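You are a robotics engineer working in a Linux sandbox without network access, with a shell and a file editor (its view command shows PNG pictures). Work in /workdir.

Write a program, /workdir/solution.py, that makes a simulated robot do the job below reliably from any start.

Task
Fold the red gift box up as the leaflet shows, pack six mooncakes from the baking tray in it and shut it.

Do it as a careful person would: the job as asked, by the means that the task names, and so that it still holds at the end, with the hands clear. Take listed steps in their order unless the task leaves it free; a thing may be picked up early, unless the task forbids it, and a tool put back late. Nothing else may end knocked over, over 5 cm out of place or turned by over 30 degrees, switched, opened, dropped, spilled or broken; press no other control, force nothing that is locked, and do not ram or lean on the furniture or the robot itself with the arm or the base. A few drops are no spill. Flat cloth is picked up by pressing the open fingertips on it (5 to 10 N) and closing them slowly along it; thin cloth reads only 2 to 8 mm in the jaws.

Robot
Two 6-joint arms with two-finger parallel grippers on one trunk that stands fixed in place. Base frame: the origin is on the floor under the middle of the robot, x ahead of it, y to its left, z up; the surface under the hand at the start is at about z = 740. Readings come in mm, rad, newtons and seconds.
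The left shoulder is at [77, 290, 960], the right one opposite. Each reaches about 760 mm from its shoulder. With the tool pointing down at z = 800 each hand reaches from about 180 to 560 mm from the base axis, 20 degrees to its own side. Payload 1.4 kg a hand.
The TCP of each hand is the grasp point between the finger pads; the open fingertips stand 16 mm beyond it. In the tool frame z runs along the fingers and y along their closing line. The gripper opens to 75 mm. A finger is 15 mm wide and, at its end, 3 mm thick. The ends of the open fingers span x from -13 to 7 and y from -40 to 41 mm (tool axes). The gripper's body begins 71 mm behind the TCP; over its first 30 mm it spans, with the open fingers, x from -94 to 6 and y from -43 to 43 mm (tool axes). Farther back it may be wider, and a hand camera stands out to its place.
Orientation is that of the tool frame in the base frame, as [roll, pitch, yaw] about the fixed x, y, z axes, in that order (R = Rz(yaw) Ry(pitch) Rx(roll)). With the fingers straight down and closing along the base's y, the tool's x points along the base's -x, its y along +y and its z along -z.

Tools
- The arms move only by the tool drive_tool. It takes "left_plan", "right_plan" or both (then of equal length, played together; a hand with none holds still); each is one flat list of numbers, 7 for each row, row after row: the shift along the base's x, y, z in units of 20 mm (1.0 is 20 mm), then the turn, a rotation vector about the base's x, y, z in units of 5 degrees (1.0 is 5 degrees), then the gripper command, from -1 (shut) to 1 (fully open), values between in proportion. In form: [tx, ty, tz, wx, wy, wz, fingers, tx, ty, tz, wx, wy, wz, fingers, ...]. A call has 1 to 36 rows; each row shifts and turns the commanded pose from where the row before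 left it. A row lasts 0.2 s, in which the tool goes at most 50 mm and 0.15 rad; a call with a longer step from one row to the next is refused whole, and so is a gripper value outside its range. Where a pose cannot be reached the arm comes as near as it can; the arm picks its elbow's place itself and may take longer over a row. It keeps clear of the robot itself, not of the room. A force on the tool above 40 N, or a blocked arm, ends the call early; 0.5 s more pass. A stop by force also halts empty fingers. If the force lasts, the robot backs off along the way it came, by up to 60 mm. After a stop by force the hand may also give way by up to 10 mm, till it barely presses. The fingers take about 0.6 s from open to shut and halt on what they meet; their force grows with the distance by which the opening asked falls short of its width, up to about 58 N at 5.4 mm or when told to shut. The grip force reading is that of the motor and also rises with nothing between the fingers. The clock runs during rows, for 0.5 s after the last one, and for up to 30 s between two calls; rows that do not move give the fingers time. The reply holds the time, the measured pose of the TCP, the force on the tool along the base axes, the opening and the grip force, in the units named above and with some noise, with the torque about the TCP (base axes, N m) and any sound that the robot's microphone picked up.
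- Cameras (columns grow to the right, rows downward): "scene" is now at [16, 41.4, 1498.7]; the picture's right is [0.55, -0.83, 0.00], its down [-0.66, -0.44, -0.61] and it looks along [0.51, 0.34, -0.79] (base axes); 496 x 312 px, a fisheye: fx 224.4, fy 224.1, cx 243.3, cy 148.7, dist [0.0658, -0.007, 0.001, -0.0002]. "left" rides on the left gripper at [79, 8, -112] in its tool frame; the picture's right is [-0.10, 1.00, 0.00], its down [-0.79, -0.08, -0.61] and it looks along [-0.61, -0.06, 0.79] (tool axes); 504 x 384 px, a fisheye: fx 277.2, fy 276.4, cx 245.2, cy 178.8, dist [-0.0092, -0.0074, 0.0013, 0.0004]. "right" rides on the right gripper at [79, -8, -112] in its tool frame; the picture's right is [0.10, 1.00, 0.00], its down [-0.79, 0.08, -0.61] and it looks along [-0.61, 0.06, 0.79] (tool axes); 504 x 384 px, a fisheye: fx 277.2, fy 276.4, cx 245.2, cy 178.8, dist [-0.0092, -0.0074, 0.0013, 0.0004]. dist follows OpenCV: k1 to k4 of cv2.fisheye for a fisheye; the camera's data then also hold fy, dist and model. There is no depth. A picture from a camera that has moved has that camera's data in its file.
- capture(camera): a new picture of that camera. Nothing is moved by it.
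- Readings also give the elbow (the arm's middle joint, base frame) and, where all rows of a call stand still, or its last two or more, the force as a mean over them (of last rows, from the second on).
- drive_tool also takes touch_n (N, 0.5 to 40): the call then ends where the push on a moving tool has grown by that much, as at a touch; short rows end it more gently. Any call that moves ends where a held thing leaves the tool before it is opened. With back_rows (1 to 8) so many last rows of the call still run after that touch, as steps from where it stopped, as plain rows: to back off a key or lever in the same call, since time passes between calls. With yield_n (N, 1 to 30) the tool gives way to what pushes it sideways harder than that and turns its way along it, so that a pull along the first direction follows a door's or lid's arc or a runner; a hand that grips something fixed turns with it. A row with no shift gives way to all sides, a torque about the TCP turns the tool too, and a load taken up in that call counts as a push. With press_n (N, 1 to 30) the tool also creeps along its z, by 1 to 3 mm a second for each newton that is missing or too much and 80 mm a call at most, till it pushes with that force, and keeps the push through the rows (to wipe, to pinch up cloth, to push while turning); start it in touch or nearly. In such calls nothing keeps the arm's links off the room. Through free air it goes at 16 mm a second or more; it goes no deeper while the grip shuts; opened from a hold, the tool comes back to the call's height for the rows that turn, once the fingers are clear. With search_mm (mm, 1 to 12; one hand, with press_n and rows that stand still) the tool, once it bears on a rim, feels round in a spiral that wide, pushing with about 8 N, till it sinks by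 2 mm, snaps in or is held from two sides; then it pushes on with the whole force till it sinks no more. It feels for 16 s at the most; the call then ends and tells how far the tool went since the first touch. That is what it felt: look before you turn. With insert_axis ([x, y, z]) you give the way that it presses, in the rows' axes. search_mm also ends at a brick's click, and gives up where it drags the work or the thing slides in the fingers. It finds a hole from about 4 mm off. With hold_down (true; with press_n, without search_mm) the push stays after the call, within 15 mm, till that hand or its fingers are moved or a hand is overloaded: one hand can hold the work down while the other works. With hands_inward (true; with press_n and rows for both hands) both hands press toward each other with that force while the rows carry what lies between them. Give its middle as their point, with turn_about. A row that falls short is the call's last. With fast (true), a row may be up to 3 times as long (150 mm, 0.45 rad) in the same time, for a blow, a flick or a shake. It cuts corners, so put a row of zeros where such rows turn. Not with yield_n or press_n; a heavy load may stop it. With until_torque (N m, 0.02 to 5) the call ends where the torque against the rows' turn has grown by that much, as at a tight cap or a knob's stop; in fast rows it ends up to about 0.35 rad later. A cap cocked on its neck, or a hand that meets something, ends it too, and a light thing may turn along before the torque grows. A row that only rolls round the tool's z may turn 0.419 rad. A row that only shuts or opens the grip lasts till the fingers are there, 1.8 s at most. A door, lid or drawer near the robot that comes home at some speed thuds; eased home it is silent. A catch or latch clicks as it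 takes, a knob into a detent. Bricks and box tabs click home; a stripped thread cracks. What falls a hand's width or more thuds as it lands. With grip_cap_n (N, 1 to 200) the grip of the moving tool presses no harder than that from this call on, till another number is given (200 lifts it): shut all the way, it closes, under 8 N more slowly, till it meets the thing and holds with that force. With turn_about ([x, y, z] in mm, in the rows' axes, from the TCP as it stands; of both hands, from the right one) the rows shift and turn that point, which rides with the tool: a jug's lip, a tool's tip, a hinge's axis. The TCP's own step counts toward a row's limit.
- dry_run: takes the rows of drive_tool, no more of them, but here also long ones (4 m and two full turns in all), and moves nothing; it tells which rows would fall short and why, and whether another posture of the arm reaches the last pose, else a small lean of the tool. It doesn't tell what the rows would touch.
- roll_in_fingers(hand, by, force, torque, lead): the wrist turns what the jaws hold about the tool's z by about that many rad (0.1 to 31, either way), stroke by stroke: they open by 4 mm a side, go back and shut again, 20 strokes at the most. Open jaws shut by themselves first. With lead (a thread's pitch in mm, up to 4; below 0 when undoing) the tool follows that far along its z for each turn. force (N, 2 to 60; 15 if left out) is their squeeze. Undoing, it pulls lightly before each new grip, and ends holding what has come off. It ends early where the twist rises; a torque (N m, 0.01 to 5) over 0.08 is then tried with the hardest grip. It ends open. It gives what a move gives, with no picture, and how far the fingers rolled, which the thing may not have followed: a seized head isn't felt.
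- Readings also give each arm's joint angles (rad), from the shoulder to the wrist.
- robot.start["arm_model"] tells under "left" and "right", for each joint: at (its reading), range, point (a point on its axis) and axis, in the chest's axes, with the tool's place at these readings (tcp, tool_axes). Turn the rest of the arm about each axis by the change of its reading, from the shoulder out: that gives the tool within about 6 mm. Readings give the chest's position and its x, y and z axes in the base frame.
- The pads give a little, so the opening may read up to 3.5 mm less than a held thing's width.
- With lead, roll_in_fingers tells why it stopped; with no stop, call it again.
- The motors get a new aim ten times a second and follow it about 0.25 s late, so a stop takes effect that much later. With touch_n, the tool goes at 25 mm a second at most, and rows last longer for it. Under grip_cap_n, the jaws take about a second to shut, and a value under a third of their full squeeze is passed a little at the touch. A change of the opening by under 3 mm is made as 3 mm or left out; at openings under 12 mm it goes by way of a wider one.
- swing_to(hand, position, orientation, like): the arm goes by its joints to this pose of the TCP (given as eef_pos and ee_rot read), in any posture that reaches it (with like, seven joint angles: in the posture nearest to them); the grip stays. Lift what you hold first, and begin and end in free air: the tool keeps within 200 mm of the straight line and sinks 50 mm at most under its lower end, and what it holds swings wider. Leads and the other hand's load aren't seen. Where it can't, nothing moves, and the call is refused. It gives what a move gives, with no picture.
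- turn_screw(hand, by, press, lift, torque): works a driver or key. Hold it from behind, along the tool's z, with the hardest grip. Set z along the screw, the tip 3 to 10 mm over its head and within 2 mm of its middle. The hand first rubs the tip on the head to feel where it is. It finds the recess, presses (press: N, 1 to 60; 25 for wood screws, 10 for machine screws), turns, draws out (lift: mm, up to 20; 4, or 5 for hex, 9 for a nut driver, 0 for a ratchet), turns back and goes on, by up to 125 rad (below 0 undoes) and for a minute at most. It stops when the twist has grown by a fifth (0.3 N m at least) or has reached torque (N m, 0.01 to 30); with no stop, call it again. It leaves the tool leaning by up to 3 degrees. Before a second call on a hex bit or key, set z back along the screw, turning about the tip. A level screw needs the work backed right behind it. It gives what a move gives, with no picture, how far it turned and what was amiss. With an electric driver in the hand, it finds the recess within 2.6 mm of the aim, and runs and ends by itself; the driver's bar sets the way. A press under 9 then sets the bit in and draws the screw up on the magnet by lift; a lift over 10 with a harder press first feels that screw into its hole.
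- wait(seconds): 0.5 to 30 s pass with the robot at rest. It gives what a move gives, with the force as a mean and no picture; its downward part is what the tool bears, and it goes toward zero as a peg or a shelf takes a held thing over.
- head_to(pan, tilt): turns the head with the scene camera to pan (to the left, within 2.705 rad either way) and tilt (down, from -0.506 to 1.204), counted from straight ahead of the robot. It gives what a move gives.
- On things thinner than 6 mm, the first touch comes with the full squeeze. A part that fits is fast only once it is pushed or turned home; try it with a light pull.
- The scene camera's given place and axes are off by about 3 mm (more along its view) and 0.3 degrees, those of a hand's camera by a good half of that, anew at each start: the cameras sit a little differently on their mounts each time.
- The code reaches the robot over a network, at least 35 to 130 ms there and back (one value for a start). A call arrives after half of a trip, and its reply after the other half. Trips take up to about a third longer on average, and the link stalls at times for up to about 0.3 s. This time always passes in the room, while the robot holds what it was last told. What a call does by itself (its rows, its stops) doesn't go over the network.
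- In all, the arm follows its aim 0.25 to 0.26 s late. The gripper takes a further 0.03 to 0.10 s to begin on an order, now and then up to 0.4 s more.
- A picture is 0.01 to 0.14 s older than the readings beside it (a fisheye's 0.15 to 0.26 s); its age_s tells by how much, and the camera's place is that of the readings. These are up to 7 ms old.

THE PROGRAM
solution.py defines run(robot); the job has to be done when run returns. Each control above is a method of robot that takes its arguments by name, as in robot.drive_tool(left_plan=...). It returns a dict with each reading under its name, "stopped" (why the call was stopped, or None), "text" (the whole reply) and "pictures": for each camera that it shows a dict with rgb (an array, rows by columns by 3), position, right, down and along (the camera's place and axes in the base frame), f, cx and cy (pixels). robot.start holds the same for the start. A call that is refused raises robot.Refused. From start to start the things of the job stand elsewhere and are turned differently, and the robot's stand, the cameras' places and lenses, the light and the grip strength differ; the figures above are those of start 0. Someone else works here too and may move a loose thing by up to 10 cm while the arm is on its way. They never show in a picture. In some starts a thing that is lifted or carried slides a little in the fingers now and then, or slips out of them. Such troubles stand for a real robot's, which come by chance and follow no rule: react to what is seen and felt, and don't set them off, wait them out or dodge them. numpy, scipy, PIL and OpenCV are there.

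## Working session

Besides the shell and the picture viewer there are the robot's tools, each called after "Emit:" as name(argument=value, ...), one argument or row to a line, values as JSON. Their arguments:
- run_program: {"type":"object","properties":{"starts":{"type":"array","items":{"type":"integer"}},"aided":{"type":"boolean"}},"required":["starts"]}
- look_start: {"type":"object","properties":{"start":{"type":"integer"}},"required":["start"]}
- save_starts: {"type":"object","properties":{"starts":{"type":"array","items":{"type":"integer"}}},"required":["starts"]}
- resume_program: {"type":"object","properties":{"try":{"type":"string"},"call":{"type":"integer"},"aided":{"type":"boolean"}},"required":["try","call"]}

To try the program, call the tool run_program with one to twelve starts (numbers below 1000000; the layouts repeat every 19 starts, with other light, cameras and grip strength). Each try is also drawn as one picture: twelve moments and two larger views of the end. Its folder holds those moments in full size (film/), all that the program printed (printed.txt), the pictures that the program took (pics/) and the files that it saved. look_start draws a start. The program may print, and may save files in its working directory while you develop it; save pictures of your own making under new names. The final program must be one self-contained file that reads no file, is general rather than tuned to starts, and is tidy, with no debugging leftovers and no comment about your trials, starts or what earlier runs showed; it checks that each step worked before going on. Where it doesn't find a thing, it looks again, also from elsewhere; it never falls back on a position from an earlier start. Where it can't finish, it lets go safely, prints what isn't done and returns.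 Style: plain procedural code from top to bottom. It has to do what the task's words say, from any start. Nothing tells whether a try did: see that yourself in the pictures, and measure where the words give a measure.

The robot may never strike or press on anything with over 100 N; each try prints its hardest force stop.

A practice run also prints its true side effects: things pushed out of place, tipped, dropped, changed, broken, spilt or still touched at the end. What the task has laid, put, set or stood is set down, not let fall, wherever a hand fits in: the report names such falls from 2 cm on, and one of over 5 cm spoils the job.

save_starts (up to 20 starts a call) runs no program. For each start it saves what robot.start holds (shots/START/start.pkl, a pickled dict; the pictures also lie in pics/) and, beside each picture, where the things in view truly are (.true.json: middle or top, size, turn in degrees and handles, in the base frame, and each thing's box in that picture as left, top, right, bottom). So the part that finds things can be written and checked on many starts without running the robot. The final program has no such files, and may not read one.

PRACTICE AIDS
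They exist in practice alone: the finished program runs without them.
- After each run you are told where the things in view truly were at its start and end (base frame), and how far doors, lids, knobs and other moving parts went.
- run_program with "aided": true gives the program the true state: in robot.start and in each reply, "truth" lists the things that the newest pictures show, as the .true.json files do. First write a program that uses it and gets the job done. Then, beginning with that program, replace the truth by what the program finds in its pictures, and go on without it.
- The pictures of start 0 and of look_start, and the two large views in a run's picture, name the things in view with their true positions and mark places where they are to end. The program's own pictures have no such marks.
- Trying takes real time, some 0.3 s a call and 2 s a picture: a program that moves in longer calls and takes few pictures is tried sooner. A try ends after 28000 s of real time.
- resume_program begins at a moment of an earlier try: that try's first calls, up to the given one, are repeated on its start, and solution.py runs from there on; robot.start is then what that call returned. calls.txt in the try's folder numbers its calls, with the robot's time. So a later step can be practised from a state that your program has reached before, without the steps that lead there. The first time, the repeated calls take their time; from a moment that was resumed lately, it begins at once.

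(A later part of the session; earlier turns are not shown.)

```bash
cd /workdir/src; wc -l *.py; cat p1_base.py p2_belief.py
```

```text
    77 dev.py
   244 p1_base.py
   129 p2_belief.py
   143 p3_move.py
   458 p4_vision.py
   287 p5_plan.py
   459 p6_strokes.py
   295 p7_steps.py
   263 p8_top.py
  2355 total
"""Fold the red gift box, pack six mooncakes from the tray in it and shut it.

Lengths are in mm.  The box frame has its origin on the table under the middle of the box's
floor, u (x) toward the lid, v (y) to the left and z up.  Poses are 4 x 4 matrices.
"""
from collections import Counter
from functools import partial
from itertools import repeat
from types import SimpleNamespace

import cv2
import numpy as np
from scipy.ndimage import gaussian_filter, map_coordinates
from scipy.spatial.distance import cdist
from scipy.spatial.transform import Rotation

HANDS = ("left", "right")
TABLE = 740.0
X, Y, Z = np.eye(3)
CUBE = np.array([(x, y, z) for x in (-1, 1) for y in (-1, 1) for z in (-1, 1)])


class Failed(Exception):
    """A step did not work out and cannot be repaired."""


class Interrupted(Exception):
    """A stroke cannot go on as planned, but may be tried anew."""


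# ---------------------------------------------------------------- geometry

def unit(v):
    v = np.asarray(v, float)
    return v / (np.linalg.norm(v, axis=-1, keepdims=True) + 1e-12)


def turn(axis, degrees):
    """Rotation matrix about a unit axis."""
    x, y, z = axis
    k = np.array([[0, -z, y], [z, 0, -x], [-y, x, 0]])
    a = np.radians(degrees)
    return np.eye(3) + np.sin(a) * k + (1 - np.cos(a)) * k @ k


def from_rotvec(w):
    """Rotation matrix of a rotation vector given in degrees."""
    return turn(unit(w), np.linalg.norm(w))


def to_rotvec(rot):
    """Rotation vector of a matrix, in degrees."""
    s = np.array([rot[2, 1] - rot[1, 2], rot[0, 2] - rot[2, 0], rot[1, 0] - rot[0, 1]]) / 2
    c = (np.trace(rot) - 1) / 2
    if c < -0.9:
        return Rotation.from_matrix(rot).as_rotvec(degrees=True)
    return unit(s) * np.degrees(np.arctan2(np.linalg.norm(s), c))


def pose(rot=np.eye(3), place=(0, 0, 0)):
    t = np.eye(4)
    t[:3, :3], t[:3, 3] = rot, place
    return t


def inverse(t):
    return pose(t[:3, :3].T, -t[:3, :3].T @ t[:3, 3])


def carry(t, points):
    return np.asarray(points, float) @ t[:3, :3].T + t[:3, 3]


def about(point, axis, degrees):
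    """The motion that turns about the line through a point."""
    rot = turn(axis, degrees)
    return pose(rot, point - rot @ point)


def shifted(t, by):
    return pose(t[:3, :3], t[:3, 3] + by)


def nudged(t, step):
    """Shift a pose by step[:3] and turn it about its own origin by step[3:]."""
    return pose(from_rotvec(step[3:]) @ t[:3, :3], t[:3, 3] + step[:3])


def difference(a, b):
    """The step that nudges pose b into pose a."""
    return np.r_[a[:3, 3] - b[:3, 3], to_rotvec(a[:3, :3] @ b[:3, :3].T)]


# ---------------------------------------------------------------- the arms

JOINTS = [0, 1, 3, 4, 5, 6]
TIP = 16.0
DOWN = np.diag([-1.0, 1.0, -1.0])
SHOULDER, UPPER_ARM, FOREARM, CRANK, WRIST, HAND, HAND_SIDE = 20.0, 264.0, 245.0, 60.0, 74.0, 166.3, 44.0


def arm_from(hand, model, chest):
    """An arm with all its joints at zero: a point and the axis of each joint, and the tool's pose."""
    s = 1 if hand == "left" else -1
    base = np.array([*model["point"][0][:2], model["point"][1][2]]) + chest
    links = [0 * X, SHOULDER * X, UPPER_ARM * Z, FOREARM * Z - CRANK * X, WRIST * Z, 0 * X]
    points = base + np.cumsum(links, 0)
    return SimpleNamespace(side=s, base=base, range=np.degrees(model["range"])[JOINTS], points=points,
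                           axes=np.array([-s * Z, Y, Y, Y, -s * X, Y]),
                           tool=pose(turn(X, 90 * s), points[5] + (HAND_SIDE, -s * HAND, 0)))


def chain(arm, q):
    """Tool pose, and a point and the axis of each joint, at joint angles q (degrees)."""
    rot, shift = np.eye(3), np.zeros(3)
    points, axes = np.empty((6, 3)), np.empty((6, 3))
    for i in range(6):
        points[i], axes[i] = rot @ arm.points[i] + shift, rot @ arm.axes[i]
        rot = rot @ turn(arm.axes[i], q[i])
        shift = points[i] - rot @ arm.points[i]
    return pose(rot, shift) @ arm.tool, points, axes


def joints_for(arm, tool):
    """Joint angles for a tool pose or an array of them.  They may lie outside the joints' ranges."""
    x, z = tool[..., :3, 0], tool[..., :3, 2]
    wrist = tool[..., :3, 3] - HAND * z - HAND_SIDE * x - arm.base
    out = unit(wrist * (1, 1, 0))
    pitch = np.arctan2((z * out).sum(-1), z[..., 2]) % (2 * np.pi)
    swing = np.arccos(np.clip(-arm.side * (z * np.cross(Z, out)).sum(-1), -1, 1))
    up = np.cos(pitch)[..., None] * out - np.sin(pitch)[..., None] * Z
    roll = np.arctan2(-arm.side * (np.cross(up, x) * z).sum(-1), (up * x).sum(-1))
    ahead, high = (wrist * out).sum(-1) - SHOULDER - WRIST * np.sin(pitch), wrist[..., 2] - WRIST * np.cos(pitch)
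    fore = np.hypot(FOREARM, CRANK)
    c = (ahead ** 2 + high ** 2 - UPPER_ARM ** 2 - fore ** 2) / (2 * UPPER_ARM * fore)
    bend = np.arccos(np.clip(c, -1, 1)) - np.maximum(c - 1, 0)
    shoulder = np.arctan2(ahead, high) - np.arctan2(fore * np.sin(bend), UPPER_ARM + fore * np.cos(bend))
    elbow = bend + np.arctan2(CRANK, FOREARM)
    pan = -arm.side * np.arctan2(out[..., 1], out[..., 0])
    return np.degrees(np.stack([pan, shoulder, elbow, pitch - shoulder - elbow, swing, roll], -1))


def slack(arm, q):
    """By how many degrees the joints stay off their stops, and the elbow off a stretched arm."""
    low = np.maximum(arm.range[:, 0], (-180, -180, 25, -180, 10, -180))
    high = np.minimum(arm.range[:, 1], (180, 180, 180, 180, 170, 180))
    return np.minimum(q - low, high - q).min(-1)


def weight_on_joints(tool, points, axes):
    """Rough torque of the arm's own weight about each joint, N m."""
    centres = [(points[1] + points[2]) / 2, (points[2] + points[3]) / 2, points[4], (points[5] + tool[:3, 3]) / 2]
    torque = np.zeros(6)
    for centre, mass, last in zip(centres, (1.4, 1.0, 0.8, 0.8), (2, 3, 4, 6)):
        arm = centre - points[:last]
        torque[:last] -= 9.81e-3 * mass * (axes[:last, 0] * arm[:, 1] - axes[:last, 1] * arm[:, 0])
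    return torque


# What an arm's readings hide: joint offsets, sag, play, an offset of the tool, an offset of the
# whole arm, the seat of the camera, and a remainder that changes from pose to pose.
OFFSET, SAG, PLAY, TOOL, STAND, SEAT, REST = (slice(6 * i, 6 * i + 6) for i in range(7))
ARM_SPREAD = np.r_[1.2, 1, 1.5, 2, 1.2, 2,  0, 0.06, 0.12, 0.5, 0.5, 0.5,  [0.08] * 6,  3, 3, 4, 0.3, 0.3, 0.8,
                   3, 3, 3, 0.3, 0.5, 0.3,  1.5, 1.5, 1.5, 0.2, 0.2, 0.2,  0.7, 0.7, 0.5, 0.12, 0.12, 0.12]
ARM_USUAL = np.zeros(42)
ARM_USUAL[SAG] = 0, 0.06, 0.05, 0.5, 0.6, 0.6


def true_tool(arm, q, read, sense, hidden):
    """Where the tool really is when it reads so, its joints having last turned in this sense."""
    tool, points, axes = chain(arm, q)
    bent = chain(arm, q + hidden[OFFSET] + hidden[SAG] * weight_on_joints(tool, points, axes) + hidden[PLAY] * sense)[0]
    real = nudged(read, difference(bent, tool)) @ nudged(np.eye(4), hidden[TOOL])
    middle = np.array([350, 130, TABLE])
    real = shifted(nudged(np.eye(4), hidden[STAND]) @ shifted(real, -middle), middle)
    return nudged(real, hidden[REST])


def gripper_parts(gap):
    """Convex pieces of the gripper in the tool frame: two fingers in two pieces each, body, wrist, camera."""
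    def slab(x0, x1, y0, y1, z):
        return [(x, y, z) for x in (x0, x1) for y in (y0, y1)]
    parts = []
    for s in (1, -1):
        y = s * gap / 2
        knuckle = slab(-28, 6, y, y + s * 7, -13)
        parts.append(slab(-6, 6, y, y + s * 2, TIP) + knuckle)
        parts.append(knuckle + slab(-62, 6, y, y + s * 22, -50) + slab(-94, 6, y, y + s * 23, -70))
    parts.append(slab(-94, 6, -43, 43, -62) + slab(-94, 6, -43, 43, -95))
    parts.append(slab(-78, -10, -34, 34, -95) + slab(-78, -10, -34, 34, -200))
    parts.append(slab(64, 98, -22, 22, -100) + slab(64, 98, -22, 22, -135) + slab(-15, -10, -6, 6, -130))
    return [np.array(p, float) for p in parts]


# ---------------------------------------------------------------- the box

CARD = 3.0


def both_ways(half):
    return half + [(u, -v) for u, v in half[::-1]]


def blank_panels():
    """Each panel of the flat blank: its parent, a point and the axis of its crease, its outline."""
    panels = {
        "floor": (None, (0, 0), Y, both_ways([(-76.5, 101.5), (76.5, 101.5)])),
        "front": ("floor", (-76.5, 0), Y, both_ways([(-125.5, 103), (-76.5, 103)])),
        "top": ("front", (-125.5, 0), Y, both_ways([(-132.4, 99), (-125.5, 99)])),
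        "inner": ("top", (-132.4, 0), Y, both_ways([(-179, 38.5), (-182, 39.5), (-182, 71), (-179, 73), (-179, 96.3), (-132.4, 99)])),
        "back": ("floor", (76.5, 0), -Y, both_ways([(76.5, 102), (125.7, 102)])),
        "lid": ("back", (125.7, 0), -Y, both_ways([(125.7, 97), (270, 97)])),
        "flap": ("lid", (270, 0), -Y, both_ways([(270, 91.8), (311, 81)])),
    }
    for name, s in (("left", 1), ("right", -1)):
        sided = {
            "side": ("floor", (0, 101.5), s * X, [(-73.3, 101.5), (-73.3, 151.2), (73.3, 151.2), (73.3, 101.5)]),
            "front ear": (name + " side", (-73.3, 127), Y, [(-73.3, 105), (-132.3, 105), (-132.3, 139.5), (-110, 149.2), (-73.3, 149.2)]),
            "back ear": (name + " side", (73.3, 127), -Y, [(73.3, 105), (73.3, 149.2), (108, 149.2), (130.4, 139.5), (130.4, 105)]),
            "wing": ("lid", (198, 97), s * X, [(132.5, 97), (133.5, 102), (139.4, 110.7), (147.5, 120.2), (162, 130.4),
                                               (178.7, 138.6), (247.4, 138.6), (263.5, 97)]),
        }
        for part, (parent, (u, v), axis, outline) in sided.items():
            panels[f"{name} {part}"] = (parent, (u, s * v), axis, [(a, s * b) for a, b in outline][::s])
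    return {name: SimpleNamespace(parent=parent, pivot=np.array([*pivot, CARD / 2]), axis=axis, outline=np.array(outline, float))
            for name, (parent, pivot, axis, outline) in panels.items()}


PANELS = blank_panels()
CREASES = list(PANELS)[1:]


def with_children(crease):
    return [crease] + [name for child, p in PANELS.items() if p.parent == crease for name in with_children(child)]


def panel_poses(angles):
    """For each panel, the motion from the flat blank to its place, with creases bent by these angles."""
    poses = {"floor": np.eye(4)}
    for name in CREASES:
        p = PANELS[name]
        poses[name] = poses[p.parent] @ about(p.pivot, p.axis, angles.get(name, 0.0))
    return poses


# ---------------------------------------------------------------- what the program knows

# One Gaussian belief holds the box's pose, its creases, the seat of the head's camera and what
# each arm's readings hide.  Every picture refines it.
BOX, BENDS, HEAD = slice(0, 6), slice(6, 20), slice(20, 26)
ARMS = {"left": slice(26, 68), "right": slice(68, 110)}
SHAPE = ["x", "y", "z", "roll", "pitch", "yaw", *CREASES]
S = SimpleNamespace()
FLEX = 0.09


def begin(robot):
    S.robot, S.now = robot, robot.start
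    S.arm = {h: arm_from(h, robot.start["arm_model"][h], np.array(robot.start["chest position"])) for h in HANDS}
    S.aim = {h: read_pose(h) for h in HANDS}
    S.gap = {h: S.now[h + "_finger_gap"] for h in HANDS}
    S.sense = {h: np.zeros(6) for h in HANDS}
    S.goal = {h: None for h in HANDS}
    S.blocks, S.things, S.cakes, S.packed, S.clicks, S.setbacks = {}, {}, {}, [], 0, 0
    S.unseen, S.finished, S.tries, S.guesses = {}, set(), Counter(), []
    S.mean = np.r_[350, 150, TABLE, np.zeros(23), ARM_USUAL, ARM_USUAL]
    S.cov = np.diag(np.r_[100, 100, 0.05, 0.01, 0.01, 45, [0.3] * 14, 2.5, 2.5, 4, 0.3, 0.3, 0.3, ARM_SPREAD, ARM_SPREAD] ** 2)


def read_pose(hand):
    return pose(Rotation.from_euler("xyz", S.now[hand + "_ee_rot"]).as_matrix(), S.now[hand + "_eef_pos"])


def read_joints(hand):
    return joints_for(S.arm[hand], read_pose(hand))


def tool_pose(hand):
    """The true pose of the tool.  Under load the links flex by a share of what the joints give."""
    arm, q = S.arm[hand], read_joints(hand)
    strain = joints_for(arm, S.aim[hand]) - q
    strain -= np.clip(strain, -1, 1)
    flexed = nudged(read_pose(hand), difference(chain(arm, q - FLEX * strain)[0], chain(arm, q)[0]))
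    return true_tool(arm, q, flexed, S.sense[hand], S.mean[ARMS[hand]])


def box_pose(values=None):
    x, y, z, roll, pitch, yaw = S.mean[BOX] if values is None else values
    return pose(turn(Z, yaw) @ from_rotvec([roll, pitch, 0]), (x, y, z))


def bends():
    return dict(zip(CREASES, S.mean[BENDS]))


def box_place():
    """The box's x, y and yaw."""
    return S.mean[[0, 1, 5]]


def expect(changes, spread):
    """Replace some entries of the belief by fresh guesses."""
    for name, value in changes.items():
        index = SHAPE.index(name)
        S.cov[index, :] = S.cov[:, index] = 0
        S.mean[index], S.cov[index, index] = value, (spread / 2 if name == "yaw" else spread) ** 2


def shape_with(changes):
    """The box's pose and creases as believed, but for these changes."""
    return np.array([changes.get(name, value) for name, value in zip(SHAPE, S.mean)])


def doubt(name, by):
    """Grow less sure of one entry of the belief, up to a limit."""
    index = SHAPE.index(name)
    S.cov[index, index] += np.clip(64 - S.cov[index, index], 0, by ** 2)


def box_may_have_moved(by):
    for name, spread in (("x", by), ("y", by), ("yaw", by / 2.5)):
        doubt(name, spread)


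def ask(control, **options):
    """Call one of the robot's controls, and listen for the clicks of the box's tabs."""
    reply = getattr(S.robot, control)(**options)
    S.clicks += str(reply.get("heard")).count("click")
    S.calls += 1; S.last = reply if 'truth' in reply else S.last  #D
    if reply.get("heard"): log('HEARD', S.calls, reply["heard"])  #D
    return reply


def act(control, **options):
    """Make the robot move or wait, and note its readings.  The remainder of an arm's error fades as the arm moves."""
    before = {h: read_joints(h) for h in HANDS}
    S.now = ask(control, **options)
    for h in HANDS:
        moved = read_joints(h) - before[h]
        S.sense[h] = np.clip(S.sense[h] + moved / 0.3, -1, 1)
        keep = np.exp(-np.linalg.norm(moved) / 40)
        rest = np.arange(110)[ARMS[h]][REST]
        S.mean[rest] *= keep
        S.cov[rest, :] *= keep
        S.cov[:, rest] *= keep
        S.cov[rest, rest] += (1 - keep ** 2) * ARM_SPREAD[REST] ** 2


def learn(error, spread):
    """Update the belief by one measurement: error() tells how far the belief is off it."""
    mean, now = S.mean, error()
    slope = np.zeros(len(mean))
    for i, step in enumerate(0.05 * np.eye(len(mean))):
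        S.mean = mean + step
        slope[i] = (error() - now) / 0.05
    gain = S.cov @ slope / (slope @ S.cov @ slope + spread ** 2)
    S.mean, S.cov = mean - gain * now, S.cov - np.outer(gain, slope @ S.cov)


def fingertips(hand):
    """The true corners of both fingers' ends."""
    half = S.now[hand + "_finger_gap"] / 2
    return carry(tool_pose(hand), [(x, s * y, TIP) for x in (-6, 6) for s in (1, -1) for y in (half, half + 2)])


def tip_in_box(hand):
    """Where the middle between the fingers' ends is, in the box frame."""
    return carry(inverse(box_pose()) @ tool_pose(hand), TIP * Z)


def rests_on(hand, level):
    """Learn from a hand whose lowest fingertip bears on something this high above the table."""
    learn(lambda: fingertips(hand)[:, 2].min() - TABLE - level, 0.8)
```

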